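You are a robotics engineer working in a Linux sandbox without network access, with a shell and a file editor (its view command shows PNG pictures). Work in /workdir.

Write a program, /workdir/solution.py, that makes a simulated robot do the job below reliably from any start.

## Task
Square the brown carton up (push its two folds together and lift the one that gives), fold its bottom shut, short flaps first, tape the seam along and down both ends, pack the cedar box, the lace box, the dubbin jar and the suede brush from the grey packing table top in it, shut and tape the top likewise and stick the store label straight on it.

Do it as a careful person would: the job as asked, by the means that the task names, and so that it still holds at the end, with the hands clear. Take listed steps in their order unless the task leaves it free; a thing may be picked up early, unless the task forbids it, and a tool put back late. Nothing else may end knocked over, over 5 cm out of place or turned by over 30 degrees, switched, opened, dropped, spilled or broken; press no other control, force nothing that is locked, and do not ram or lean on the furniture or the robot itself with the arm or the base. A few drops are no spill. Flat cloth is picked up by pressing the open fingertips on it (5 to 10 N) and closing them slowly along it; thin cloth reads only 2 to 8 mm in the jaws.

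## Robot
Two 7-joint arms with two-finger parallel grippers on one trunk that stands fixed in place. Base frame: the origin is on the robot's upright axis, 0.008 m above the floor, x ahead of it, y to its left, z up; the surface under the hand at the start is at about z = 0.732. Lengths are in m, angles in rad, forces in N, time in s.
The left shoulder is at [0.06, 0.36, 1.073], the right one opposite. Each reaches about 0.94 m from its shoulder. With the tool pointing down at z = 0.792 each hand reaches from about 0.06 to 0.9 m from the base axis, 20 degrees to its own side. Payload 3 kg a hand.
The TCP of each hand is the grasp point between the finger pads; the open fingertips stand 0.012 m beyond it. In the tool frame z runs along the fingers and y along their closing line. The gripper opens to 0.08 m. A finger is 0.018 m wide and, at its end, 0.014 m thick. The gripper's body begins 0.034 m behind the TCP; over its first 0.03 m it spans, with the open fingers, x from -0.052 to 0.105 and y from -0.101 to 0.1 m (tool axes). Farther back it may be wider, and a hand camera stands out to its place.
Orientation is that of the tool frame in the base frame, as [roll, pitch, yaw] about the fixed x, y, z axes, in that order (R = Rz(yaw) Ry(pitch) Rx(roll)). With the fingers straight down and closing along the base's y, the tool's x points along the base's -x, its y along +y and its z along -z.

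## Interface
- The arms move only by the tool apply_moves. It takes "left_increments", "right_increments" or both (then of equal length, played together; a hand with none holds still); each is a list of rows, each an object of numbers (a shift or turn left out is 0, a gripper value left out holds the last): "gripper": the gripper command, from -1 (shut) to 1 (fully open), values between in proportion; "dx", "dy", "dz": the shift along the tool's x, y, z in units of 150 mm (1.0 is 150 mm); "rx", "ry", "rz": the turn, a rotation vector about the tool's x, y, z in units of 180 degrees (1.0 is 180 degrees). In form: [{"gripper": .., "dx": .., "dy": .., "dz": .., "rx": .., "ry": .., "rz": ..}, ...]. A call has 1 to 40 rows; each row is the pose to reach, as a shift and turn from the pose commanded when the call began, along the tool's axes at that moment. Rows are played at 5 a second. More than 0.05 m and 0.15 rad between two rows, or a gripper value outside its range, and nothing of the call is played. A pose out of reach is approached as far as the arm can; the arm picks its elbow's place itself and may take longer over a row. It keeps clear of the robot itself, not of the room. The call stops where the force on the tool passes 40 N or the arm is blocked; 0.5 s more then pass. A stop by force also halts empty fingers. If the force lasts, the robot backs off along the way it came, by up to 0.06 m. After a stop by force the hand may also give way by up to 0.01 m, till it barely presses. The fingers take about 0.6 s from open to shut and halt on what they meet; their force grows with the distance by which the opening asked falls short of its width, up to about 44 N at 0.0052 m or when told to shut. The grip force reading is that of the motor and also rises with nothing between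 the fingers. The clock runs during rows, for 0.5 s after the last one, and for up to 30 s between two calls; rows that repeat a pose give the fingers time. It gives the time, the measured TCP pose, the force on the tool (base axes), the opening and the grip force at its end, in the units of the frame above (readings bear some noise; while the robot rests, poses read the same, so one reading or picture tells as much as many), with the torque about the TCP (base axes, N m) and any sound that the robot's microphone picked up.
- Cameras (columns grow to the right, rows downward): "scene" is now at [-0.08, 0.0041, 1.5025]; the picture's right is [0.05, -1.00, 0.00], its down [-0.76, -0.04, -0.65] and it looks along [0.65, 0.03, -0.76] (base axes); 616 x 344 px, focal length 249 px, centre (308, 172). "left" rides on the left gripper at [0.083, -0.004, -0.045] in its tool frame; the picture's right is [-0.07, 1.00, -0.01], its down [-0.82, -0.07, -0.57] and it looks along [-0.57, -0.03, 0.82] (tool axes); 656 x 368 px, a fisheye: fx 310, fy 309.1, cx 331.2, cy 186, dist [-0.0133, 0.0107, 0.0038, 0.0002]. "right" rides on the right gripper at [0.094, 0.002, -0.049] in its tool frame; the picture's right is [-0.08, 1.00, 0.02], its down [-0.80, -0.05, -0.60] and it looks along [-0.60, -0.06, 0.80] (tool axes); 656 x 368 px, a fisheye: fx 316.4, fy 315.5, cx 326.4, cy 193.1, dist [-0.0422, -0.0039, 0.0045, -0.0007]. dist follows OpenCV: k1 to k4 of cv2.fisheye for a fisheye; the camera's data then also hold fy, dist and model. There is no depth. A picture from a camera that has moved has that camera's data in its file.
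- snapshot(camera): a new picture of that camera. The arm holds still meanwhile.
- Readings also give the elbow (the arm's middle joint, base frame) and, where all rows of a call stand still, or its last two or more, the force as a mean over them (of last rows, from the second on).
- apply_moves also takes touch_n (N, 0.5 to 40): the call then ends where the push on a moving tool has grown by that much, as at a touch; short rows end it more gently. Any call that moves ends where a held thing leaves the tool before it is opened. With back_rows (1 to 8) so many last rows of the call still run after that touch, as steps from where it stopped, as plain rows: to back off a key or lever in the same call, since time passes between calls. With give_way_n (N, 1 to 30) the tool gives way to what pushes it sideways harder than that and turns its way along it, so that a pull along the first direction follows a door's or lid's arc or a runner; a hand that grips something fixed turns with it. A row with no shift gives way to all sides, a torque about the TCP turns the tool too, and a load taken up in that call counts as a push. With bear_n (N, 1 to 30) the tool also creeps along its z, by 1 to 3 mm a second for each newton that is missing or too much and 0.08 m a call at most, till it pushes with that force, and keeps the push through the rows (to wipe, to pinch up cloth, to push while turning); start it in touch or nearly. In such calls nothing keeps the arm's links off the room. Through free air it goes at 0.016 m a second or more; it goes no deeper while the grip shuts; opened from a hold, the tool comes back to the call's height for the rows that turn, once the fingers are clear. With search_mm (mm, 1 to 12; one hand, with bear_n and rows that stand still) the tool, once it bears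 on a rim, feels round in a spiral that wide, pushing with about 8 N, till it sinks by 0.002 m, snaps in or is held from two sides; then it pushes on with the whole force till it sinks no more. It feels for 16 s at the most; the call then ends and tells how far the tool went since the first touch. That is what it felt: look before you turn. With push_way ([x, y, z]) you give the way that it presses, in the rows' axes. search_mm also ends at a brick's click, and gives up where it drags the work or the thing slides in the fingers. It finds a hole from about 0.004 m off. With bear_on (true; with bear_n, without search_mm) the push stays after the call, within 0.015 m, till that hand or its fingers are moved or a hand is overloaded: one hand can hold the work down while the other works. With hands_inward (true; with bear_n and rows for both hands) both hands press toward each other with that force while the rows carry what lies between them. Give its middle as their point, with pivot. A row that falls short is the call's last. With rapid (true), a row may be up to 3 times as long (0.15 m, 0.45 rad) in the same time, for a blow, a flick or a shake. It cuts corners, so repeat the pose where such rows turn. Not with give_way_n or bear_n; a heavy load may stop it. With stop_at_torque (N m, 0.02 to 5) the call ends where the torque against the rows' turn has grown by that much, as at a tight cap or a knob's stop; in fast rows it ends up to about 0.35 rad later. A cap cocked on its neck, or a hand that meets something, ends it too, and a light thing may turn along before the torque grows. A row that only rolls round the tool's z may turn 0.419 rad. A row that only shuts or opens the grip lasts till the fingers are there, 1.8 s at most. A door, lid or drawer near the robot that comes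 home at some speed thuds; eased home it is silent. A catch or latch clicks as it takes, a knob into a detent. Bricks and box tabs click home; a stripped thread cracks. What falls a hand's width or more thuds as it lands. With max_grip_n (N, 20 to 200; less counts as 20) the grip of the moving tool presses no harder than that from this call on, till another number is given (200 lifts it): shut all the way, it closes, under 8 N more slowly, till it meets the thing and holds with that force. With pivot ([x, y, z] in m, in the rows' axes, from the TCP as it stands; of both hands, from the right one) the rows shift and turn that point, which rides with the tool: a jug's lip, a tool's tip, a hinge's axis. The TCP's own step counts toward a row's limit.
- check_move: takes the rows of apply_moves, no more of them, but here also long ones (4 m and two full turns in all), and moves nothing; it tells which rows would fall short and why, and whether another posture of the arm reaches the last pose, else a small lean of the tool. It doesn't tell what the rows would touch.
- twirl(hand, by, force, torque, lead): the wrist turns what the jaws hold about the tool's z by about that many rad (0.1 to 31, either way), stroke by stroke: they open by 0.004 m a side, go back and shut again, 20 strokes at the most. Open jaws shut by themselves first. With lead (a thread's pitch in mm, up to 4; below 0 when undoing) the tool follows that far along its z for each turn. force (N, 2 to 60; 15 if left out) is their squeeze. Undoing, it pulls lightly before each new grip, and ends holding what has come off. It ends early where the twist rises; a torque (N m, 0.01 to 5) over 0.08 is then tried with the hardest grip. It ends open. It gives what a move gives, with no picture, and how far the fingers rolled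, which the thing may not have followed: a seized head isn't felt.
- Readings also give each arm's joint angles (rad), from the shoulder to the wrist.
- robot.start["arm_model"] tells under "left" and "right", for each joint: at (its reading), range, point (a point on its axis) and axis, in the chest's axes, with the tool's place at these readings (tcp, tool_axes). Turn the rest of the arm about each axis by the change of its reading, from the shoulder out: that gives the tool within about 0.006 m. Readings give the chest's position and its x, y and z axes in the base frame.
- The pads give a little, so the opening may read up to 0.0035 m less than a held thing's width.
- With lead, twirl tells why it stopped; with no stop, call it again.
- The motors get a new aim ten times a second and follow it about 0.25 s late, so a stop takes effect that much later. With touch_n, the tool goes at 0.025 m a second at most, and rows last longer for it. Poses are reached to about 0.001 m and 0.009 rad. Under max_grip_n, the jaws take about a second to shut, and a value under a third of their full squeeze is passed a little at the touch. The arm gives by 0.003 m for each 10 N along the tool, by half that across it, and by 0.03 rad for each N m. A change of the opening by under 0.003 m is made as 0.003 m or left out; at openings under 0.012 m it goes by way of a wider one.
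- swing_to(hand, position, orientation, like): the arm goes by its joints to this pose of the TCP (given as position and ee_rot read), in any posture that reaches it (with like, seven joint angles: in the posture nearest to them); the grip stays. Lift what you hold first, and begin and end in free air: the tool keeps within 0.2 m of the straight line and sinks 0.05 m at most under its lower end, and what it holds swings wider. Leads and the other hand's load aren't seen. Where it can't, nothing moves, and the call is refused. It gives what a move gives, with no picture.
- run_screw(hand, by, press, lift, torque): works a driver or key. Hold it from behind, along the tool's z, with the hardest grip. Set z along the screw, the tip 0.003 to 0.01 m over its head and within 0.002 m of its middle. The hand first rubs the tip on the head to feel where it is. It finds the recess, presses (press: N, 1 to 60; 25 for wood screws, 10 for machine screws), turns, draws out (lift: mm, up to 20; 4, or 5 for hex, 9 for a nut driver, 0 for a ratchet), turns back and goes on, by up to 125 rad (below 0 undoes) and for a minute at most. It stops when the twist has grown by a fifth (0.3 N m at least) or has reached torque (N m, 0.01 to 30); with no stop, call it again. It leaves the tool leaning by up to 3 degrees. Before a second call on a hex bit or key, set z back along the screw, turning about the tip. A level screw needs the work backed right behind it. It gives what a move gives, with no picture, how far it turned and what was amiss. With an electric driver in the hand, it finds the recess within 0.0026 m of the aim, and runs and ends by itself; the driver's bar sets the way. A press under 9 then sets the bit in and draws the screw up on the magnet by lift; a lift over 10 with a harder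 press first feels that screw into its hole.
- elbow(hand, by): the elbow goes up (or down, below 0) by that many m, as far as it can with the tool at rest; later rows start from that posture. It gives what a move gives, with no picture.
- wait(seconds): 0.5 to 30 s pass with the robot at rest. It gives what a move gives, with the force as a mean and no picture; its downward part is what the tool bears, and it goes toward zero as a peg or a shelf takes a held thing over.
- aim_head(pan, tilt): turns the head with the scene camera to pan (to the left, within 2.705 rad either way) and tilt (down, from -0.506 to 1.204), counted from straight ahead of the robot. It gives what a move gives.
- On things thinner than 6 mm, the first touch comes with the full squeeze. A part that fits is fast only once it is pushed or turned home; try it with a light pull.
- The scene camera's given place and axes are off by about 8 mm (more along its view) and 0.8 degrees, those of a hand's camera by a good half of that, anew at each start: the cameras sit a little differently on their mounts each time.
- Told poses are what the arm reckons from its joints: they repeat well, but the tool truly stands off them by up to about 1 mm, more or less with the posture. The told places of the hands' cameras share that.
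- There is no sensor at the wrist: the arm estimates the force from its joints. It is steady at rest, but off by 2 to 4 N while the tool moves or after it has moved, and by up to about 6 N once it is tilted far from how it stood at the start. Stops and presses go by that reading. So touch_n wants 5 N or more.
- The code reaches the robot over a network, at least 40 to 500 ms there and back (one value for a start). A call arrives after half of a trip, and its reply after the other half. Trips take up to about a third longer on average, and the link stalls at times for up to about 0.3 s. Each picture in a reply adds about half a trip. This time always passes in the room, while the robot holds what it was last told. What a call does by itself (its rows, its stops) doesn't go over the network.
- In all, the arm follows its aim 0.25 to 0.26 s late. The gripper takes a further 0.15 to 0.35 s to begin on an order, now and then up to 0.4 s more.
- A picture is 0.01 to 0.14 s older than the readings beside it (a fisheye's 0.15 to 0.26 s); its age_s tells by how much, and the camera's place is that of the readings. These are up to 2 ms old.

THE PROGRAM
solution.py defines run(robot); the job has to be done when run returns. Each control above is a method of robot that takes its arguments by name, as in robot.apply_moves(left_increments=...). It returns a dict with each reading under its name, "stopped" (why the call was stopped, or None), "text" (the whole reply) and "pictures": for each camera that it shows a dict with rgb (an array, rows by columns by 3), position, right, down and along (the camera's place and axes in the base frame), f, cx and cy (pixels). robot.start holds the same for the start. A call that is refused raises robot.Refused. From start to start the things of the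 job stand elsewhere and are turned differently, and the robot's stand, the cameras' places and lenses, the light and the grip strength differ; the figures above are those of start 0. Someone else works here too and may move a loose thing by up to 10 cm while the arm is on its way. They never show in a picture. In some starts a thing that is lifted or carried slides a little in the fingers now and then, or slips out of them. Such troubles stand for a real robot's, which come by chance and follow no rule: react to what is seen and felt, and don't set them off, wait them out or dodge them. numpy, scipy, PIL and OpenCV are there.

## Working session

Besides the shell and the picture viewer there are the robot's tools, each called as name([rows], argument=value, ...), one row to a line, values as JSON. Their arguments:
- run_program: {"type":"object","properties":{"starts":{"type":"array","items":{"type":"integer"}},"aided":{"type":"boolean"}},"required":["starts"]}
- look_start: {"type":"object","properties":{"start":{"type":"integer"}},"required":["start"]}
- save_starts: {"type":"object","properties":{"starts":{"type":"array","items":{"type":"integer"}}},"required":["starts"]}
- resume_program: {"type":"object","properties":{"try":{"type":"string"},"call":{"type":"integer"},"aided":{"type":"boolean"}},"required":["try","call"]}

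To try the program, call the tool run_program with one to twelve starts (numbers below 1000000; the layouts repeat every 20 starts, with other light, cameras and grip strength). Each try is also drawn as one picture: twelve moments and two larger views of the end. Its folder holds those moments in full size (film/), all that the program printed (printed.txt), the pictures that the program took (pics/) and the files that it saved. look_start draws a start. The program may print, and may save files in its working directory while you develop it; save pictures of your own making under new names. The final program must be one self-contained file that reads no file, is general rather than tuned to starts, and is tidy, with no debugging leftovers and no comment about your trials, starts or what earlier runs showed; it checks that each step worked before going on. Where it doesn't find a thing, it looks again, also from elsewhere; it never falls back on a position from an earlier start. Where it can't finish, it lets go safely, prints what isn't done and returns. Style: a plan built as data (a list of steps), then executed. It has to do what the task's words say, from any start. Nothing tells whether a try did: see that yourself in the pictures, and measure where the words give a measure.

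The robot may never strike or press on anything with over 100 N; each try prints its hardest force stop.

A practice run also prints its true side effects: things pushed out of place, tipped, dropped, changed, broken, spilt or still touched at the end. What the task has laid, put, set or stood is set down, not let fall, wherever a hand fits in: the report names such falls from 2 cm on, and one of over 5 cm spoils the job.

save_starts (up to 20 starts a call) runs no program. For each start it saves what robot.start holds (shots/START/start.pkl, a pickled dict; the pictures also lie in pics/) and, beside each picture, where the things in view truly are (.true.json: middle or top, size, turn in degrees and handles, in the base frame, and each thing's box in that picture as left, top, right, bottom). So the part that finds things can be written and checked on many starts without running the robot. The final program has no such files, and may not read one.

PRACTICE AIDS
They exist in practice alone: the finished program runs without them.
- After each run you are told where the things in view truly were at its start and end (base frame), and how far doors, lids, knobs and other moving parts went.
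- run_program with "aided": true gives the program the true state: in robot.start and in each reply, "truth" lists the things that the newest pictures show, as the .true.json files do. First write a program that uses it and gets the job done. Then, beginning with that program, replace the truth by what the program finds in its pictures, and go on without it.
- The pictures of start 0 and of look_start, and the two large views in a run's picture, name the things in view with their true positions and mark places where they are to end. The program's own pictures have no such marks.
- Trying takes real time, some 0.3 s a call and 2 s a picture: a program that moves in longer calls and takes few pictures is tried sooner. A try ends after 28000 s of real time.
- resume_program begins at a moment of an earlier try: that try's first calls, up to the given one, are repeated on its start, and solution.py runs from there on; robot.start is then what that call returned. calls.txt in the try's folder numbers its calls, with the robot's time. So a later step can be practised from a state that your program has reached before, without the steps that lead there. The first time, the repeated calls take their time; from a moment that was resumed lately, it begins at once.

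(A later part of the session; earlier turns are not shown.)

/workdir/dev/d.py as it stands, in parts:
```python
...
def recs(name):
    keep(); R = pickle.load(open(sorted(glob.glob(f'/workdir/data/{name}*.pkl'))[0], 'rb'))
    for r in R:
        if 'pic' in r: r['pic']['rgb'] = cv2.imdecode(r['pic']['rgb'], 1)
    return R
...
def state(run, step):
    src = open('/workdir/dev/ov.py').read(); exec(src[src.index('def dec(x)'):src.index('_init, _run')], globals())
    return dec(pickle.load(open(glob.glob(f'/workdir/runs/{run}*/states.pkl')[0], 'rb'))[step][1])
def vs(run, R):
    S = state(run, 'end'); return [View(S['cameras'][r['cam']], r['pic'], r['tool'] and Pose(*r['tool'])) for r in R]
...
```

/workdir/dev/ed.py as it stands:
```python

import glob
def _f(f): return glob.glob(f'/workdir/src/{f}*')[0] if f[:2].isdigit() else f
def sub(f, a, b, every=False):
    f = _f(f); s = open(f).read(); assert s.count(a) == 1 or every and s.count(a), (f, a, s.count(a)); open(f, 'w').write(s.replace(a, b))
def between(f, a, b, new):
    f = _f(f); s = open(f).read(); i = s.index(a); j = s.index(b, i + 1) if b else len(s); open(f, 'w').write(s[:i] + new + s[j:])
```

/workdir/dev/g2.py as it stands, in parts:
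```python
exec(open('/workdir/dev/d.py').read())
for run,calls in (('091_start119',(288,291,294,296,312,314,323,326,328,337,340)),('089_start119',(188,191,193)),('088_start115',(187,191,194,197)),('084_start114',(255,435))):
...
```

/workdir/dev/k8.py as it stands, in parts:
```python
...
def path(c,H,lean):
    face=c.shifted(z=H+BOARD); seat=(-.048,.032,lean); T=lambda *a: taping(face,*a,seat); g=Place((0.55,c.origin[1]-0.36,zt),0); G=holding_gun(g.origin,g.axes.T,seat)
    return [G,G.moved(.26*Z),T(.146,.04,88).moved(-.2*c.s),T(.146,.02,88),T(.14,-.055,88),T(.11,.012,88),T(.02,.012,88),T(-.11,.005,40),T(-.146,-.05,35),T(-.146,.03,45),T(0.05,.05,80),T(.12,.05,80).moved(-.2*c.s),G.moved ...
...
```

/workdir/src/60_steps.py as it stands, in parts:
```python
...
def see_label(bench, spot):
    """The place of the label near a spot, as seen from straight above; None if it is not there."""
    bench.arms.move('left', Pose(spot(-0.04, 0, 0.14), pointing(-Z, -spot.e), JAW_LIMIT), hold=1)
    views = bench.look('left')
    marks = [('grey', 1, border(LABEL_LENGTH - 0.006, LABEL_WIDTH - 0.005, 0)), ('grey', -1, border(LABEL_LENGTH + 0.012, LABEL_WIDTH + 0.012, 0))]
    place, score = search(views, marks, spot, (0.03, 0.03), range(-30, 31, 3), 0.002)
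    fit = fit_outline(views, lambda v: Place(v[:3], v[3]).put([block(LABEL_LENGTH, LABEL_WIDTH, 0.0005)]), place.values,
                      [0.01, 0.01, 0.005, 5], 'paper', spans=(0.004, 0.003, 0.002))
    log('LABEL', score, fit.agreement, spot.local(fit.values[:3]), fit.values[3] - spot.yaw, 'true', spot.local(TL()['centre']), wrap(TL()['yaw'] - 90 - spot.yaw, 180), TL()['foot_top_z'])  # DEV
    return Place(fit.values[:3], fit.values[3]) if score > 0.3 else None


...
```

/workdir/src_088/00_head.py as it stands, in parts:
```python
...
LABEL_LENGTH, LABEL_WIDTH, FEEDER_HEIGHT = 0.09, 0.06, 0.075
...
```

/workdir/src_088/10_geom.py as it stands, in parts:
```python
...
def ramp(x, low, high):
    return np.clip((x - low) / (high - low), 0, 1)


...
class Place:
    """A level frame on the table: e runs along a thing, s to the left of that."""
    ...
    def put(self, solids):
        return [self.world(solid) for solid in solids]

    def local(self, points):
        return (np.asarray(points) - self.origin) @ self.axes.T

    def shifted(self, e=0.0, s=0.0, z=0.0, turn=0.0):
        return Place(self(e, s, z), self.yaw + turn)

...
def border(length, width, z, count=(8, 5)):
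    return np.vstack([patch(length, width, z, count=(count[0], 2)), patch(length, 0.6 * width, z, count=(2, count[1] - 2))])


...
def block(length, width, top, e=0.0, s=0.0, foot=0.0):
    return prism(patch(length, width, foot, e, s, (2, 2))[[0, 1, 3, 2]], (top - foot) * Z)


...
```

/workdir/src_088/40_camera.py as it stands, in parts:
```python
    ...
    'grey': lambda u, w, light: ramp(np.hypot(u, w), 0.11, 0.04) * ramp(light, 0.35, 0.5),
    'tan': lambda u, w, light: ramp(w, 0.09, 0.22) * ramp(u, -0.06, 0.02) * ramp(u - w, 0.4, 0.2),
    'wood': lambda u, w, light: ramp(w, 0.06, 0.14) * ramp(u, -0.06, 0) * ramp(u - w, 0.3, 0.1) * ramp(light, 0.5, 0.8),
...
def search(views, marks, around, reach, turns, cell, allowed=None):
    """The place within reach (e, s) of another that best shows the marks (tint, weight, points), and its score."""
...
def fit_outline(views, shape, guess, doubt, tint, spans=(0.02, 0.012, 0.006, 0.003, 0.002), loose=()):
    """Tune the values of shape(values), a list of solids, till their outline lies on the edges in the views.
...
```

View /tmp/a.png

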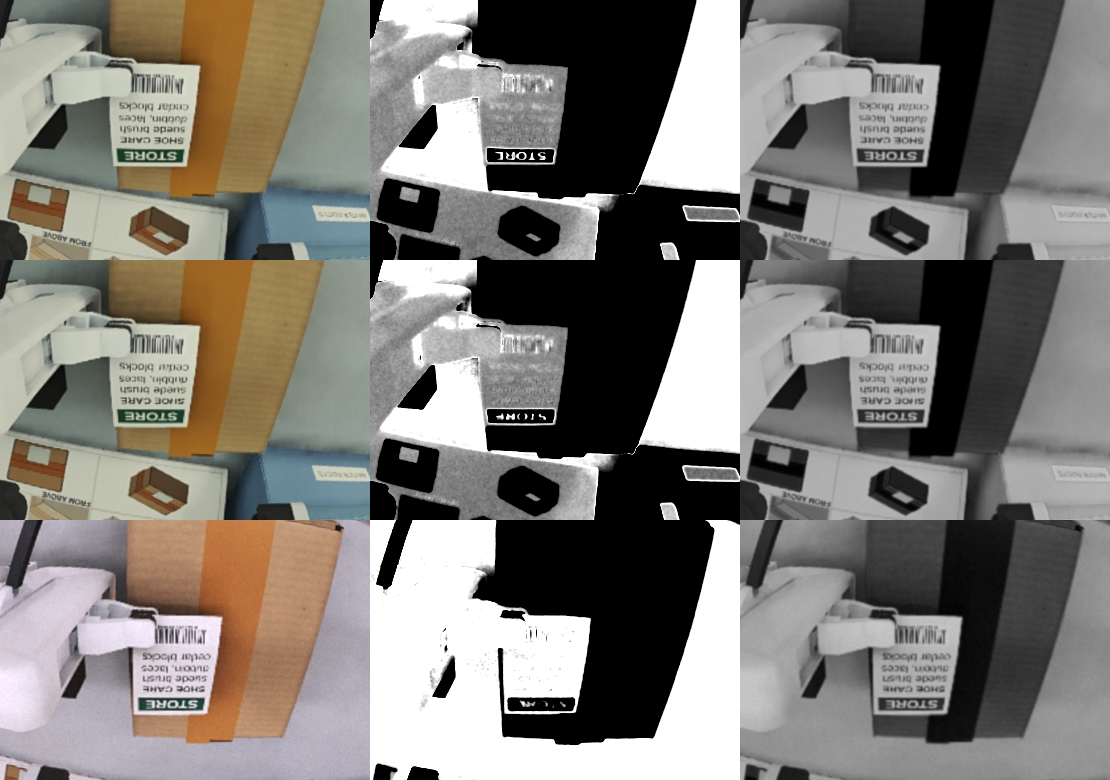

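```bash
cd /workdir && cat src/45_shapes.py src/55_bench.py; grep '^FIND' runs/096_start129/log.txt | cut -c1-120 | head -40
```

```text
# ---------------------------------------------------------------- what things look like

def fingers(width, margin=0.0):
    """The two fingers in the tool frame."""
    inner, half = width / 2 - margin, 0.0095 + margin
    section = [(inner, TIP + margin), (inner + 0.014 + 2 * margin, TIP + margin), (inner + 0.024 + 2 * margin, -0.036), (inner, -0.036)]
    return [prism([(-half, side * y, z) for y, z in section], (2 * half, 0, 0)) for side in (1, -1)]


@functools.lru_cache(None)
def hand_points(width):
    """Points that outline a hand in the tool frame: fingers, palm, plug, camera and wrist."""
    return wireframe(fingers(width) + [block(0.042, 0.204, -0.06, foot=-0.035), block(0.06, 0.204, -0.105, foot=-0.06),
                                       block(0.024, 0.03, -0.09, -0.04, foot=-0.045),
                                       block(0.04, 0.034, -0.09, 0.099, foot=-0.052), drum(0.05, -0.27, foot=-0.105)])


def carton_panels(angle, lower, upper):
    """Walls and flaps about the carton's middle, with the long walls along x and the creases between them along z.

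    angle is that between the walls. lower and upper tell how far the flaps are folded in, in the order -y, +x, +y, -x.
    """
    slant = SHORT / 2 * np.array([cos(angle), sin(angle), 0])
    corners = [-LONG / 2 * X - slant, LONG / 2 * X - slant, LONG / 2 * X + slant, -LONG / 2 * X + slant]
    panels = []
    for k, (start, end) in enumerate(zip(corners, corners[1:] + corners[:1])):
        along = unit(end - start)
        out = np.array([along[1], -along[0], 0])
        crease, slot = WALL / 2 - BOARD * (k % 2), (0.001, 0.004)[k % 2] * along
        panels.append(prism([start - crease * Z, end - crease * Z, end + crease * Z, start + crease * Z], BOARD * out))
        for up, fold in ((-Z, lower[k]), (Z, upper[k])):
            a, b = start + slot + crease * up, end - slot + crease * up
            reach = (FLAP - 0.001) * (cos(fold) * up - sin(fold) * out)
            panels.append(prism([a, b, b + reach, a + reach], BOARD * (cos(fold) * out + sin(fold) * up)))
    return panels


class Carton(namedtuple('Carton', 'place stance angle flaps', defaults=[90, OPEN])):
    """The carton: 'lying' on a long wall, 'on flaps' with its bottom up, 'on end' or 'upright', and its upper flaps."""

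    @property
    def rim(self):
        return self.place.shifted(z=RIM_UPRIGHT if self.stance == 'upright' else RIM_ON_FLAPS)

    @property
    def face(self):
        return self.rim.shifted(z=BOARD)

    @property
    def solids(self):
        panels = np.array(carton_panels(self.angle, SHUT if self.stance == 'upright' else OPEN, self.flaps))
        if self.stance == 'lying':
            return self.place.put(panels[..., [0, 2, 1]] + (BOARD + SHORT / 2 * sin(self.angle)) * Z)
        if self.stance == 'on end':
            return self.place.put(panels[..., [2, 1, 0]] + [(FLAP - BOARD) / 2, 0, LONG / 2 + BOARD])
        return self.rim.put(panels - WALL / 2 * Z)


def box_kind(tint, length, width, height):
    return Kind([(tint, 1, border(length - 0.005, width - 0.005, height)),
                 (tint, -0.5, patch(length - 0.03, width - 0.03, height)),
                 (tint, -1, border(length + 0.05, width + 0.05, height))],
                0.005, 180, 0.33, [block(length, width, height)], tint)


def store_box_kind(tint):
    return Kind([(tint, 1, patch(0.21, 0.28, 0.138)), (tint, -1, patch(0.15, 0.37, 0.138, count=(5, 2))),
                 (tint, 1, patch(0, 0.28, 0.012, e=-0.115, count=(1, 8))),
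                 (tint, -1, patch(0, 0.28, 0, e=-0.135, count=(1, 8)))],
                0.012, 50, 0.6, [block(0.24, 0.31, 0.14)])


def leaflet_marks(up, weight, *lefts):
    return 'tan', weight, lattice(up * cos(63), lefts, up * sin(63))[0]


# How a thing is found and what room it takes: its marks, the grain and the turns of the search for them, the least
# score that counts, its solids, and the tint and the solids (if others) whose outline tells its place exactly.
Kind = namedtuple('Kind', 'marks cell sweep least solids tint outline', defaults=[None, None])
KINDS = {
    'table': Kind(
        [('grey', 1, patch(0, TABLE_WIDTH - 0.04, 0, e=0.02, count=(1, 30))),
         ('grey', -1, patch(0, TABLE_WIDTH - 0.04, 0, e=-0.035, count=(1, 30))),
         ('grey', 0.5, patch(0.3, TABLE_WIDTH - 0.04, 0, e=0.17, count=(8, 2))),
         ('grey', -0.5, patch(0.3, TABLE_WIDTH + 0.04, 0, e=0.17, count=(8, 2)))],
        0.016, 70, 0.3, []),
    'blue store box': store_box_kind('blue'),
    'green store box': store_box_kind('green'),
    'leaflet': Kind(
        [leaflet_marks(0.05, 1, 0.125, 0.1, 0.075, -0.065, -0.1, -0.135), leaflet_marks(0.05, -1, 0.18, 0.02, -0.02, -0.18),
         leaflet_marks(0.0, -0.5, 0.1, 0, -0.1), leaflet_marks(0.095, -0.5, 0.15, 0.05, -0.12, -0.15),
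         leaflet_marks(0.135, 1, 0.15, 0.05, -0.05), leaflet_marks(0.225, 0.5, 0.15, 0.05, -0.05, -0.15)],
        0.012, 70, 0.8, [prism([(0, -0.21, 0), (0.195, -0.21, 0), (0.136, -0.21, 0.268)], 0.42 * Y)], 'white'),
    'flat carton': Kind(
        [('tan', 1, patch(0.33, 0.21, FLAT_THICKNESS, count=(7, 5))),
         ('tan', -1, border(0.41, 0.29, FLAT_THICKNESS, count=(10, 8)))],
        0.015, 180, 0.5, Carton(ORIGIN, 'lying', FLAT_ANGLE).solids, 'tan'),
    'tape gun': Kind(
        [('scarlet', 1, ring(0.025, 0.056, 0.036, 0.009)), ('orange', 1, ring(0.046, 0.056, 0.036, 0.009)),
         ('scarlet', 1, patch(0.11, 0.008, 0.044, -0.09, -0.017, (8, 2)))],
        0.008, 360, 1.9,
        [drum(0.055, GUN_WIDTH, 0.036, 0.009), block(0.135, 0.022, 0.044, -0.087, GUN_HANDLE_Y),
         block(0.085, 0.038, 0.055, 0.108, -0.041)],
        'scarlet', [drum(0.037, 0.056, 0.036, 0.009, 0.055), block(0.13, 0.022, 0.044, -0.088, -0.017, 0.014)]),
    'fallen gun': Kind(      # whichever side is up; its origin lies at the roll, in line with the handle
        [('scarlet', 1, patch(0.075, 0.008, 0.035, -0.145, count=(8, 2))), ('scarlet', -1, patch(0.08, 0.08, 0.035, -0.15, count=(8, 2))),
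         ('scarlet', -0.5, patch(0.015, 0.008, 0.035, -0.207, count=(3, 2))), ('orange', 1, patch(0.06, 0.14, 0.055, count=(3, 11)))],
        0.008, 360, 0.8, [drum(0.065, GUN_WIDTH), block(0.3, 0.025, 0.044, -0.039)],
        'scarlet', [block(0.1, 0.025, 0.04, -0.139, foot=0.012)]),
    'gun on edge': Kind(
        [('orange', 1, patch(0.08, 0.03, 0.09, count=(7, 3))), ('orange', -1, patch(0.07, 0.11, 0.07, count=(5, 2))),
         ('scarlet', 1, patch(0.035, 0.012, 0.06, -0.115, count=(4, 2)))],
        0.008, 360, 1.3, [prism(ring(0.055, -0.025, s=0.056)[:, [0, 2, 1]], 0.05 * Y)], 'tan'),
    'label': Kind(
        [('dark', 1, patch(0.02, 0.09, FEEDER_HEIGHT, e=-0.068)), ('dark', 1, patch(0.07, 0.088, FEEDER_HEIGHT, -0.04, 0, (5, 2))),
         ('grey', 1, patch(0.05, 0.045, FEEDER_HEIGHT, e=0.012)), ('green', 0.5, patch(0.004, 0.045, FEEDER_HEIGHT, -0.033, 0, (2, 6)))],
        0.007, 360, 1.2, [block(0.115, 0.12, FEEDER_HEIGHT, e=-0.04)],
        'white', [block(LABEL_LENGTH, LABEL_WIDTH, FEEDER_HEIGHT, foot=FEEDER_HEIGHT - 0.0005)]),
    'cedar box': box_kind('red', *GOODS['cedar box'].size),
    'lace box': box_kind('blue', *GOODS['lace box'].size),
    'dubbin jar': Kind(
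        [('green', 1, ring(0.021, 0.044)), ('green', -1, ring(0.055, 0.044))],
        0.005, 1, 0.4, [drum(0.026, 0.044)], 'green'),
    'suede brush': Kind(
        [('wood', 1, patch(0.09, 0.022, 0.032, count=(8, 3))), ('wood', -1, border(0.145, 0.08, 0.032))],
        0.005, 180, 0.45, [block(*GOODS['suede brush'].size)], 'tan', [block(0.108, 0.035, 0.03, foot=0.014)]),
}


def relocated(views, carton):
    """The carton at the place near its last one where the views show most of it."""
    corners = corners_of(carton._replace(place=ORIGIN).solids)
    points = np.unique((corners + 0.015 * unit(corners.mean(0) - corners)).round(2), axis=0)
    marks = [('tan', 1, point[None]) for point in points]
    return carton._replace(place=search(views, marks, carton.place, (0.15, 0.15), range(-50, 51, 5), 0.01)[0])


def fit_carton(views, guess):
    """The carton that is like the guess and lies best on the edges in the views."""
    def carton_of(values):
        return Carton(Place([*values[:2], guess.place.origin[2]], values[2]), guess.stance, values[3], values[4:])

    flap_doubts = [1 if flap > 85 or guess.stance == 'lying' else 10 for flap in guess.flaps]
    fit = fit_outline(views, lambda values: carton_of(values).solids, [*guess.place.values[[0, 1, 3]], guess.angle, *guess.flaps],
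                      [0.02, 0.02, 8, 2 if guess.angle > 84 else 8, *flap_doubts], 'tan')
    return fit._replace(values=carton_of(fit.values))


def fit_thing(kind, views, guess):
    """The place near a guess at which a thing of that kind lies best on the edges in the views."""
    fit = fit_outline(views, lambda v: Place(v[:3], v[3]).put(kind.outline or kind.solids), guess.values,
                      [0.02, 0.02, 0.0002, 8], kind.tint, spans=(2 * kind.cell, kind.cell, 0.003, 0.002))
    return fit._replace(values=Place(fit.values[:3], fit.values[3]))


def find(name, views, around, reach, allowed=lambda points: True):
    """Where the views show that thing within reach (e, s) of a place, or None."""
    kind, false_leads = KINDS[name], []
    step = np.degrees(2 * kind.cell / max(np.linalg.norm(points[:, :2], axis=1).max() for _, _, points in kind.marks))

    def open_to_search(points):
        return allowed(points) & np.all([np.linalg.norm(points - lead, axis=-1) > 0.04 for lead in false_leads], axis=0)

    for _ in range(4):
        lead, _ = search(views, kind.marks, around, reach, np.arange(-kind.sweep / 2, kind.sweep / 2, step), kind.cell, open_to_search)
        place, score = search(views, kind.marks, lead, [3 * kind.cell] * 2, np.linspace(-step, step, 9), kind.cell / 2)
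        place.info = (score, 0)  # DEV
        if score < kind.least:
            break
        if not kind.tint:
            return place
        fit = max((fit_thing(kind, views, guess) for guess in (place, around)
                   if guess.distance(place) < 0.05 and abs(wrap(guess.yaw - place.yaw)) < 20), key=lambda fit: fit.agreement)
        if fit.agreement > 0.33:
            fit.values.info = (score, fit.agreement)  # DEV
            return fit.values
        false_leads.append(lead.origin)
    return None


# ---------------------------------------------------------------- the robot at the table

def lookout(hand, forward=0.0, inward=0.0):
    return Pose(np.array([0.38 + forward, (0.47 - inward) * SIDE[hand], 1.15]), upright(180), JAW_LIMIT)


def watching(hand, place):
    """A hand above and beside a place, with its camera turned on it."""
    outward = SIDE[hand] * Y
    return within_reach(hand, Pose(place(z=0.33) + 0.23 * outward, leaning(-outward, 10, outward), JAW_LIMIT))


class Bench:
    """The robot, and what it knows about the things on the table."""

    def __init__(self, robot):
        self.arms = Arms(robot)
        self.cameras = {'left': Camera((0.003, 0.005)), 'right': Camera((0.003, 0.005)), 'scene': Camera((0.006, 0.01))}
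        self.things = {}       # the place of each thing
        self.bites = itertools.cycle((-0.0008, -0.002, 0.0006))      # heights to try at the fold that gives
        self.carton = self.work = self.squaring = self.label_pinch = self.label_spot = None
        self.gun_place = None      # where the tape gun is to go back to

    def look(self, *names):
        views = []
        for name in names or self.cameras:
            picture = self.arms.call('snapshot', camera=name)['pictures'][name]
            tool = self.arms.pose(name).jaws(self.arms.width(name)) if name in HANDS else None
            views.append(View(self.cameras[name], picture, tool))
        return views

    def watch(self, place, hands=HANDS):
        self.arms.go({hand: [watching(hand, place)] for hand in hands}, hold=1)
        views = self.look(*hands, 'scene')
        for hand in hands:
            self.arms.straighten(hand)
        return views

    def overviews(self, hands=HANDS):
        """Views of the whole table, from one standpoint after another."""
        for forward, inward in ((0, 0), (0.2, 0.1), (0.12, 0.27)):
            self.arms.go({hand: [lookout(hand, forward, inward)] for hand in hands}, hold=1)
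            yield self.look(*hands, 'scene')

    def rise(self, *hands, height=0.29):
        """Take hands straight up, clear of all that is on the table."""
        height += self.things['table'].origin[2] if 'table' in self.things else TABLE_HEIGHT
        low = {hand: height - self.arms.aim[hand].p[2] for hand in hands if self.arms.aim[hand].p[2] < height}
        if low:
            self.arms.go({hand: [within_reach(hand, self.arms.aim[hand].moved(share * up * Z)) for share in (0.5, 1)]
                          for hand, up in low.items()})
            self.arms.settle(*low)

    def descend(self, hand, pose, hold=1):
        """Take a hand across at its present height, and then straight down to a pose."""
        above = within_reach(hand, pose.moved(max(0, self.arms.aim[hand].p[2] - pose.p[2]) * Z))
        self.arms.move(hand, above, pose, hold=hold)

    def park(self, hand):
        """Take an empty hand to its own side, and the arm into an easy posture."""
        if not self.arms.holds[hand]:
            try:
                self.arms.move(hand, lookout(hand))
            finally:
                self.arms.repose(hand, (0, 0, 0, 2.3, 0, 0.9, 0))

    def solids_round(self, name):
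        return solids_of(self.things, [other for other in self.things if other != name]) + self.carton.solids

    def find(self, name, views, near=None, kind=None):
        """Look for a thing near a place or on the whole table, and note where it is."""
        table = self.things['table']
        others = solids_of(self.things, [other for other in self.things if other != name and other not in GOODS])
        others += self.carton.solids + self.carton.place.put([block(LONG, SHORT, RIM_UPRIGHT)])

        def allowed(points):
            in_reach = np.linalg.norm(points - SHOULDER['left' if name in GOODS else 'right'], axis=-1) < 1.0
            return in_reach & (on_table(table, points) > 0) & (clearance(points[..., None, :] + 0.004 * Z, others) > 0.005)

        around, reach = (near, (0.13, 0.13)) if near else (table.shifted(0.28), (0.28, TABLE_WIDTH / 2))
        place = find(kind or name, views, around, reach, allowed)
        if place:
            self.things[name] = place
        return place

    def seek(self, name, hands):
        """Look for a thing all over the table, and make sure of it from close by. Tells whether it is there."""
        self.rise(*hands)
        known = dict(self.things)
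        round_carton = (self.watch(self.carton.place.shifted(e, 0.06), hands) for e in (0.18, -0.15) if name in GOODS)
        for views in itertools.chain(self.overviews(hands), round_carton):
            place = self.find(name, views)
            for view in self.watch(place, hands)[:-1] if place else ():
                seen = self.find(name, [view], near=place)
                if seen and first_hit(self.carton.solids, view.position, seen(z=0.03)) > 1:
                    return True
            self.things.update(known)
        return False

    def find_again(self, hand, name, near):
        expect(self.find(name, self.look(hand), near) or self.seek(name, [hand]), f'the {name} is nowhere to be seen')

    def hover(self, hand, name, hold, heights):
        """Bring a hand down toward the pose hold(place) at a thing, and find the thing anew from each of the heights."""
        self.rise(hand)
        for _ in range(5):
            for height in heights:
                expected = self.things[name]
                self.descend(hand, within_reach(hand, hold(expected).moved(height * Z).jaws(JAW_LIMIT)))
                place = self.find(name, self.look(hand), near=expected)
                if not (place and place.distance(expected) < 0.02 and abs(wrap(place.yaw - expected.yaw)) < 15):
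                    break
            else:
                return place
            self.rise(hand)
            self.find_again(hand, name, expected)
        raise Trouble(f'the {name} does not stay where it is seen')

    def see_carton(self, *guesses, hands=HANDS):
        """Measure the carton. Each guess tells how it may have changed since it was last seen."""
        guesses = [self.carton._replace(**changes) for changes in guesses or [{}]]
        for views in itertools.chain([self.watch(guesses[0].place, hands)], self.overviews(hands)):
            fits = [fit_carton(views, guess) for guess in guesses]
            if max(fit.agreement for fit in fits) < 0.7:
                fits += [fit_carton(views, relocated(views, guess)) for guess in guesses]
            best = max(fits, key=lambda fit: fit.agreement)
            self.fits = fits  # DEV
            if best.agreement > 0.55:
                self.carton = best.values
                return self.carton
        raise Trouble('the carton does not look as it should')


FIND tape gun [  0.517  -0.351 -28.228] [2.68 0.82] [-0. -0.]
FIND label [  0.467  -0.526 148.883] [2.91 0.92] [0. 0.]
FIND suede brush [0.462 0.364 4.593] [0.97 0.67] [ 0. -1.]
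FIND cedar box [ 0.635  0.083 39.682] [0.68 0.83] [ 1. -0.]
FIND lace box [0.627 0.289 0.646] [0.55 0.67] [ 1. -1.]
FIND dubbin jar [  0.603  -0.054 -19.253] [0.68 0.89] [1. 0.]
FIND cedar box [ 0.637  0.083 39.52 ] [0.84 0.99] [ 3. -0.]
FIND cedar box [ 0.638  0.084 39.373] [0.86 1.  ] [4. 1.]
FIND cedar box [ 0.642  0.416 29.826] [0.9  0.96] [ 2. -0.]
FIND lace box [0.629 0.289 1.307] [0.83 0.98] [ 3. -1.]
FIND lace box [0.63  0.289 1.283] [0.78 1.  ] [ 4. -1.]
FIND lace box [ 0.44   0.441 -0.772] [0.85 1.  ] [ 2. -1.]
FIND dubbin jar [  0.6    -0.056 -19.034] [0.92 0.86] [-2. -2.]
FIND dubbin jar [  0.6    -0.057 -24.149] [0.92 0.7 ] [-2. -3.]
FIND dubbin jar [  0.339   0.246 310.771] [0.93 0.91] [-2.  0.]
FIND tape gun [  0.518  -0.351 -28.163] [2.84 0.88] [ 1. -0.]
FIND tape gun [  0.518  -0.352 -28.262] [2.82 0.71] [ 1. -1.]
FIND suede brush [0.465 0.363 4.61 ] [0.98 0.72] [ 3. -2.]
FIND suede brush [0.465 0.363 4.522] [0.93 0.71] [ 3. -2.]
FIND cedar box [ 0.643  0.416 29.744] [0.88 0.97] [3. 0.]
FIND cedar box [ 0.643  0.417 29.72 ] [0.85 1.  ] [3. 1.]
FIND lace box [ 0.441  0.44  -0.779] [0.85 0.96] [ 3. -2.]
FIND lace box [ 0.441  0.44  -0.789] [0.78 1.  ] [ 3. -2.]
FIND lace box [  0.455   0.38  -17.556] [0.75 0.69] [ 0. -1.]
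FIND lace box [  0.454   0.38  -17.975] [0.73 0.74] [-1. -1.]
FIND lace box [  0.457   0.379 -17.592] [0.82 0.99] [ 2. -2.]
FIND lace box [  0.457   0.378 -17.595] [0.78 0.97] [ 2. -3.]
FIND dubbin jar [  0.342   0.243 316.572] [0.96 0.75] [ 1. -3.]
FIND dubbin jar [  0.344   0.244 305.964] [0.94 0.74] [ 3. -2.]
FIND tape gun [  0.521  -0.352 -27.876] [2.85 0.88] [ 1. -0.]
FIND tape gun [  0.52   -0.352 -28.19 ] [2.81 0.58] [-0. -0.]
FIND label [  0.467  -0.527 149.151] [3.02 1.  ] [ 0. -1.]
```

```bash
cd /workdir && cat > /tmp/e.py <<'E'
exec(open('dev/ed.py').read())
sub('40', """    'tan': lambda u, w, light: ramp(w, 0.09""", """    'paper': lambda u, w, light: ramp(np.hypot(u, w), 0.26, 0.16) * ramp(light, 0.35, 0.5),
    'tan': lambda u, w, light: ramp(w, 0.09""")
sub('60', """    marks = [('grey', 1, border(LABEL_LENGTH - 0.006, LABEL_WIDTH - 0.005, 0)), ('grey', -1, border(LABEL_LENGTH + 0.012, LABEL_WIDTH + 0.012, 0))]""",
"""    marks = [('paper', 1, border(LABEL_LENGTH - 0.006, LABEL_WIDTH - 0.005, 0)),
             ('paper', -1, border(LABEL_LENGTH + 0.012, LABEL_WIDTH + 0.012, 0))]""")
sub('60', "if score > 0.3 else None", "if score > 0.25 and fit.agreement > 0.55 else None")
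E
python3 /tmp/e.py; cat > dev/lb.py <<'E'
exec(open('/workdir/dev/d.py').read())
def see(views, spot):
    marks = [('paper', 1, border(LABEL_LENGTH - 0.006, LABEL_WIDTH - 0.005, 0)), ('paper', -1, border(LABEL_LENGTH + 0.012, LABEL_WIDTH + 0.012, 0))]
    place, score = search(views, marks, spot, (0.03, 0.03), range(-30, 31, 3), 0.002)
    fit = fit_outline(views, lambda v: Place(v[:3], v[3]).put([block(LABEL_LENGTH, LABEL_WIDTH, 0.0005)]), place.values, [0.01, 0.01, 0.005, 5], 'paper', spans=(0.004, 0.003, 0.002))
    return f'{score:.2f} {fit.agreement:.2f} {(spot.local(fit.values[:3])*1000).round()} {fit.values[3]-spot.yaw:.1f}'
for run in sorted(os.path.basename(f) for f in glob.glob('/workdir/runs/096*')):
    S=state(run,'end'); spot=S['label_spot']
    if not spot: continue
    R=[r for r in recs(run) if r['cam']=='left']
    sel=[r for r in R if abs(r['tool'][0][2]-spot.origin[2]-0.17)<0.004]
    print(run, [see([v], spot.shifted(z=0.03)) for v in vs(run,sel)][:6])
    v=vs(run,R[-1:]); print('    off', see(v, spot.shifted(0.09)), '|', see(v, spot.shifted(-0.09)))
E
python3 dev/lb.py
```

```text
096_start128 ['0.00 0.01 [-12.  26.  -0.] -30.0', '0.57 0.79 [-1. -3. -2.] -1.2', '0.55 0.82 [-0. -0. -1.] -0.2']
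    off 0.14 0.17 [-9. -1. -1.] 1.4 | 0.19 0.47 [24. -4. -1.] 1.3
096_start129 ['0.35 0.43 [ 28. -13.   6.] -13.8', '0.56 0.77 [-1. -6.  3.] -0.9', '0.56 0.77 [-1. -7.  2.] -0.9', '0.57 0.82 [ 2. -5.  3.] -0.8', '0.56 0.82 [ 2. -5.  3.] -0.7', '0.54 0.82 [ 0. -6.  3.] -0.5']
    off 0.22 0.15 [24. 25.  0.] 33.8 | 0.11 0.13 [25.  1. -0.] -2.4
096_start130 ['0.47 0.75 [ 2. -5. -3.] -1.4', '0.67 0.78 [-0.  0. -3.] 0.0']
    off 0.15 0.17 [-9. -0. -0.] 2.3 | 0.23 0.44 [32. -3. -1.] 0.1
096_start131 ['0.56 0.81 [ 1. -4.  1.] -1.2', '0.65 0.84 [-0. -0.  2.] 0.2']
    off 0.22 0.21 [-9. -1. -0.] 0.3 | 0.22 0.00 [-26.  16.   0.] -6.0
096_start132 ['0.57 0.83 [ 1. -4.  0.] 2.6', '0.61 0.83 [ 1. -1. -0.] 0.4']
    off 0.16 0.17 [-11.  -1.  -1.] -0.2 | 0.33 0.21 [ 4.  1. -2.] 1.0
096_start133 ['0.61 0.78 [-2. -5. -2.] -1.4', '0.64 0.79 [-0. -1. -1.] -0.3']
    off 0.17 0.11 [30. 14. -0.] 30.4 | 0.21 0.44 [32. -2. -1.] -0.5
096_start134 ['0.27 0.03 [-31. -27.  -1.] -18.1', '0.64 0.78 [-2. -5. -2.] -1.2', '0.80 0.81 [ 0.  1. -2.] -0.2']
    off 0.16 0.16 [18. 34. -2.] -21.3 | 0.20 0.40 [32. -1. -1.] -0.7
096_start135 ['0.58 0.80 [-1. -6. -1.] -0.9', '0.64 0.80 [ 1.  0. -2.] -0.5']
    off 0.15 0.17 [-10.  -2.  -0.] 0.6 | 0.26 0.19 [ 6. -4. -1.] 1.9
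096_start136 ['0.60 0.79 [-0. -4. -2.] -1.1', '0.69 0.79 [-0. -0. -2.] -0.3']
    off 0.15 0.17 [-10.  -1.  -1.] 1.1 | 0.22 0.44 [31. -3. -1.] 0.2
096_start137 ['0.63 0.81 [ 0. -6.  0.] -1.2', '0.74 0.80 [0. 1. 0.] -0.1']
    off 0.18 0.22 [-9. -3. -1.] -1.9 | 0.23 0.45 [33.  0.  0.] -1.5
096_start138 ['0.32 0.54 [14.  7.  0.] 12.8', '0.58 0.80 [-2. -1.  1.] 2.8', '0.54 0.78 [ 1. -0.  0.] -0.3']
    off 0.19 0.17 [-8. -0. -1.] -0.1 | 0.22 0.12 [ 5. -2. -1.] 3.2
```

```bash
cd /workdir && cat runs/096_start138/printed.txt | head -20; grep -B9 '^FAIL' runs/096_start138/log.txt | cut -c1-190
```

```text
Trying to fold the long bottom flaps: stopped in row 2 (right hand): the force on the tool passed its limit at 53 N (the readings are from after the stop); the commanded pose is now the measured one
Trying to tape the bottom: out of reach
Trying to tape the bottom: out of reach
Trying to pack the lace box: the hand has no room at the lace box
Trying to pack the lace box: the lace box does not stay where it is seen
Trying to lay the label on: stopped in row 3 (left hand): the force on the tool passed its limit at 40 N (the readings are from after the stop); the commanded pose is now the measured one
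The carton is packed, taped and labelled.
CARTON on flaps [0.489 0.21 ] 13.3 86.0 [-2 57 -2 58] agr 0.78 | true [0.489 0.21  0.858] yaw 12.0 tilt 90 bw=93 lbf=61 lw=87 rbf=54 rw=87
STEP 7 fold the long bottom flaps @118
  #119 t241 L1590 l* [0.489 0.439 1.062] F[1 0 0] w80.1 r* [ 0.489 -0.02   1.063] F[-1  0 -2] w79.8 
CARTON on flaps [0.489 0.209] 13.2 85.9 [-2 57 -2 58] agr 0.79 0.57 | true [0.489 0.21  0.858] yaw 12.0 tilt 90 bw=93 lbf=61 lw=87 rbf=54 rw=87
  #123 t245 L1597 l* [0.479 0.247 0.971] F[0 0 2] w80.1 r* [0.541 0.116 1.01 ] F[ 0  0 -2] w79.8 
  #124 t248 L1599 l* [0.48  0.247 0.913] F[-2  1  8] w78.8 r [0.541 0.116 1.01 ] F[ 1  0 -1] w79.8 
  #125 t251 L1600 l [0.479 0.247 0.912] F[1 0 1] w80.1 r* [0.529 0.179 0.988] F[-6 -8 36] w79.4 
  #126 t256 L1601 l* [0.462 0.326 1.041] F[0 0 0] w80.1 r [0.528 0.181 0.987] F[-4 -4 34] w79.4 
  #127 t257 L1602 l [0.463 0.326 1.04 ] F[ 0 -1  0] w80.1 r* [0.531 0.183 0.992] F[ 1 -1  7] w79.8 stopped in row 2 (right hand): the force on the tool passed its limit at 53 N (the readings
FAIL Blocked('stopped in row 2 (right hand): the force on the tool passed its limit at 53 N (the readings are from after the stop); the commanded pose is now the measured one') [2121, 1602, 
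--
  #176 t347 L1628 l [0.459 0.222 0.924] F[-5 -1 19] w34.7 r* [0.577 0.013 0.766] F[ 1 -1  2] w26.9 
  #177 t349 L1629 l [0.459 0.222 0.924] F[-5  0 19] w34.7 r* [0.598 0.011 0.765] F[-3 -2  0] w26.9 
  #178 t351 L1630 l [0.459 0.222 0.924] F[-5  0 19] w34.7 r* [0.597 0.01  0.765] F[-4 -2  3] w22.0 
  #179 t360 L1632 l [0.459 0.222 0.924] F[-2  0 17] w34.7 r* [0.521 0.02  0.92 ] F[  0   3 -11] w22.0 
  #180 t361 L1808 l [0.459 0.222 0.924] F[-3  0 18] w34.7 r* [0.52 0.02 1.02] F[ -1   3 -12] w22.0 
  #181 t364 L1757 l [0.459 0.223 0.924] F[-2  0 18] w34.7 r* [0.689 0.1   1.239] F[  0   4 -13] w22.0 
  #182 t366 L1638 l [0.459 0.222 0.924] F[-2  0 18] w34.7 r* [0.647 0.265 1.238] F[  0   3 -12] w22.0 
  #183 t372 L1639 l [0.459 0.222 0.924] F[-2  0 18] w34.7 r* [0.647 0.265 1.104] F[ -1   3 -11] w22.0 
  #184 t374 L1759 l [0.459 0.222 0.924] F[-1 -1 18] w34.7 r* [0.684 0.274 1.107] F[ -1   3 -10] w22.0  right hand out of reach, approached as far as the arm can: row 3 (row 3: the arm is str
FAIL Blocked('out of reach') [2121, 1809, 1759, 1737, 350, 345]
--
  #223 t456 L1628 l [0.455 0.222 0.924] F[-2  0 19] w35.0 r* [0.576 0.016 0.765] F[ 0 -2  1] w26.9 
  #224 t459 L1629 l [0.455 0.222 0.924] F[-2  0 19] w35.0 r* [0.596 0.013 0.765] F[-1 -2  0] w26.9 
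  #225 t461 L1630 l [0.455 0.222 0.924] F[-1  0 18] w35.0 r* [0.596 0.013 0.765] F[-1 -3  2] w22.0 
  #226 t469 L1632 l [0.455 0.222 0.924] F[-2 -1 19] w35.0 r* [0.52  0.023 0.92 ] F[  0   3 -11] w22.0 
  #227 t471 L1808 l [0.455 0.222 0.924] F[-2  0 18] w35.0 r* [0.52  0.023 1.019] F[  0   2 -13] w22.0 
  #228 t473 L1757 l [0.455 0.222 0.924] F[-3 -1 19] w35.0 r* [0.685 0.102 1.238] F[  0   4 -11] w22.0 
  #229 t475 L1638 l [0.455 0.222 0.924] F[-2  1 16] w35.0 r* [0.642 0.267 1.238] F[ -1   3 -12] w22.0 
  #230 t482 L1639 l [0.455 0.222 0.924] F[-2  1 17] w35.0 r* [0.642 0.267 1.104] F[  2   3 -10] w22.0 
  #231 t483 L1759 l [0.455 0.222 0.924] F[-2  1 16] w35.0 r* [0.679 0.278 1.107] F[  1   2 -11] w22.0  right hand out of reach, approached as far as the arm can: row 3 (row 3: the arm is str
FAIL Blocked('out of reach') [2121, 1809, 1759, 1737, 350, 345]
--
STEP 13 pack the lace box @401
  #402 t860 L1424 l [0.487 0.209 0.983] F[ 0 -1  1] w79.8 r* [ 0.382 -0.468  1.153] F[ 1  0 -1] w79.4 
  #403 t861 L1404 l* [0.487 0.209 1.023] F[ 2  0 -1] w79.8 r [ 0.382 -0.468  1.153] F[1 0 0] w79.4 
  #404 t865 L1404 l* [0.623 0.591 0.872] F[ 0 -1  0] w79.8 r [ 0.382 -0.468  1.153] F[-1  0  0] w79.4 
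FIND lace box [ 0.621  0.581 74.653] [0.75 0.74] [-1. -4.]
  #406 t867 L1404 l* [0.623 0.588 0.802] F[-2  1  0] w79.8 r [ 0.382 -0.468  1.153] F[-1 -1  0] w79.4 
FIND lace box [ 0.678  0.602 72.275] [0.73 0.51] [-1.  1.]
  #408 t870 L1404 l* [0.623 0.589 1.02 ] F[1 0 1] w79.8 r [ 0.382 -0.468  1.153] F[ 0 -1  0] w79.4 
FIND lace box [ 0.679  0.602 72.632] [0.83 0.73] [0. 1.]
FAIL Trouble('the hand has no room at the lace box') [2121, 1896, 1425, 1404, 1324, 1421, 65]
--
  #476 t994 L1404 l* [0.677 0.596 0.804] F[0 0 1] w79.8 r [ 0.38 -0.47  1.15] F[ 0 -1  1] w79.4 
FIND lace box none
  #478 t996 L1404 l* [0.677 0.596 1.022] F[-1 -2  1] w79.8 r [ 0.38 -0.47  1.15] F[0 0 2] w79.4 
FIND lace box none
  #480 t1001 L1404 l* [0.38  0.469 1.149] F[ 2 -1  0] w79.8 r [ 0.38 -0.47  1.15] F[0 0 2] w79.4 
FIND lace box [ 0.68   0.6   71.866] [0.54 0.67] [ 1. -1.]
  #483 t1006 L1404 l* [0.643 0.803 1.062] F[ 0 -2  0] w79.8 r [ 0.38 -0.47  1.15] F[ 0 -1  0] w79.4 
  #486 t1009 L1404 l [0.644 0.803 1.062] F[ 0  0 -1] w79.8 r [ 0.38 -0.47  1.15] F[0 0 1] w79.4 
FIND lace box [ 0.679  0.599 72.716] [0.75 0.68] [-0. -2.]
FAIL Trouble('the lace box does not stay where it is seen') [2121, 1894, 1471, 1440, 1425, 1404, 1332]
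--
LABEL 0.5141950845718384 0.8043478260869565 [-0.002 -0.001  0.001] 2.8106283521138593 true [-0.001 -0.001  0.001] 2.2341710118797664 [0.863, 0.874]
  #681 t1404 L1957 l [0.408 0.16  1.008] F[0 0 0] w79.8 r* [0.418 0.133 0.868] F[-2  3 -8] w0.3 
  #682 t1406 L1927 l* [0.408 0.16  1.008] F[ 0  0 -1] w79.8 r [0.418 0.133 0.868] F[-2  3 -8] w0.3 
LABEL 0.48073938488960266 0.7753623188405797 [ 0.001 -0.     0.001] -0.24037224356007947 true [ 0.002 -0.    -0.   ] 0.2341710118797664 [0.863, 0.874]
  #684 t1408 L1963 l [0.408 0.16  1.008] F[0 0 0] w79.8 r* [0.418 0.133 0.86 ] F[-2  3 -6] w0.3 
  #685 t1409 L1964 l* [0.384 0.297 1.008] F[ 0 -2  0] w79.8 r [0.418 0.133 0.86 ] F[-3  3 -6] w0.3 
  #686 t1414 L1965 l* [0.479 0.171 0.878] F[0 2 0] w0.0 r [0.418 0.133 0.86 ] F[-2  3 -6] w0.3 
  #687 t1416 L1966 l* [0.479 0.171 0.852] F[-5  1 14] w0.0 r [0.419 0.133 0.859] F[  1   5 -10] w0.3 
  #688 t1418 L1968 l [0.479 0.17  0.851] F[0 0 0] w0.0 r* [0.419 0.134 0.864] F[-3  2 -6] w14.3 stopped in row 3 (left hand): the force on the tool passed its limit at 40 N (the readings are
FAIL Blocked('stopped in row 3 (left hand): the force on the tool passed its limit at 40 N (the readings are from after the stop); the commanded pose is now the measured one') [2121, 1968, 1
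```

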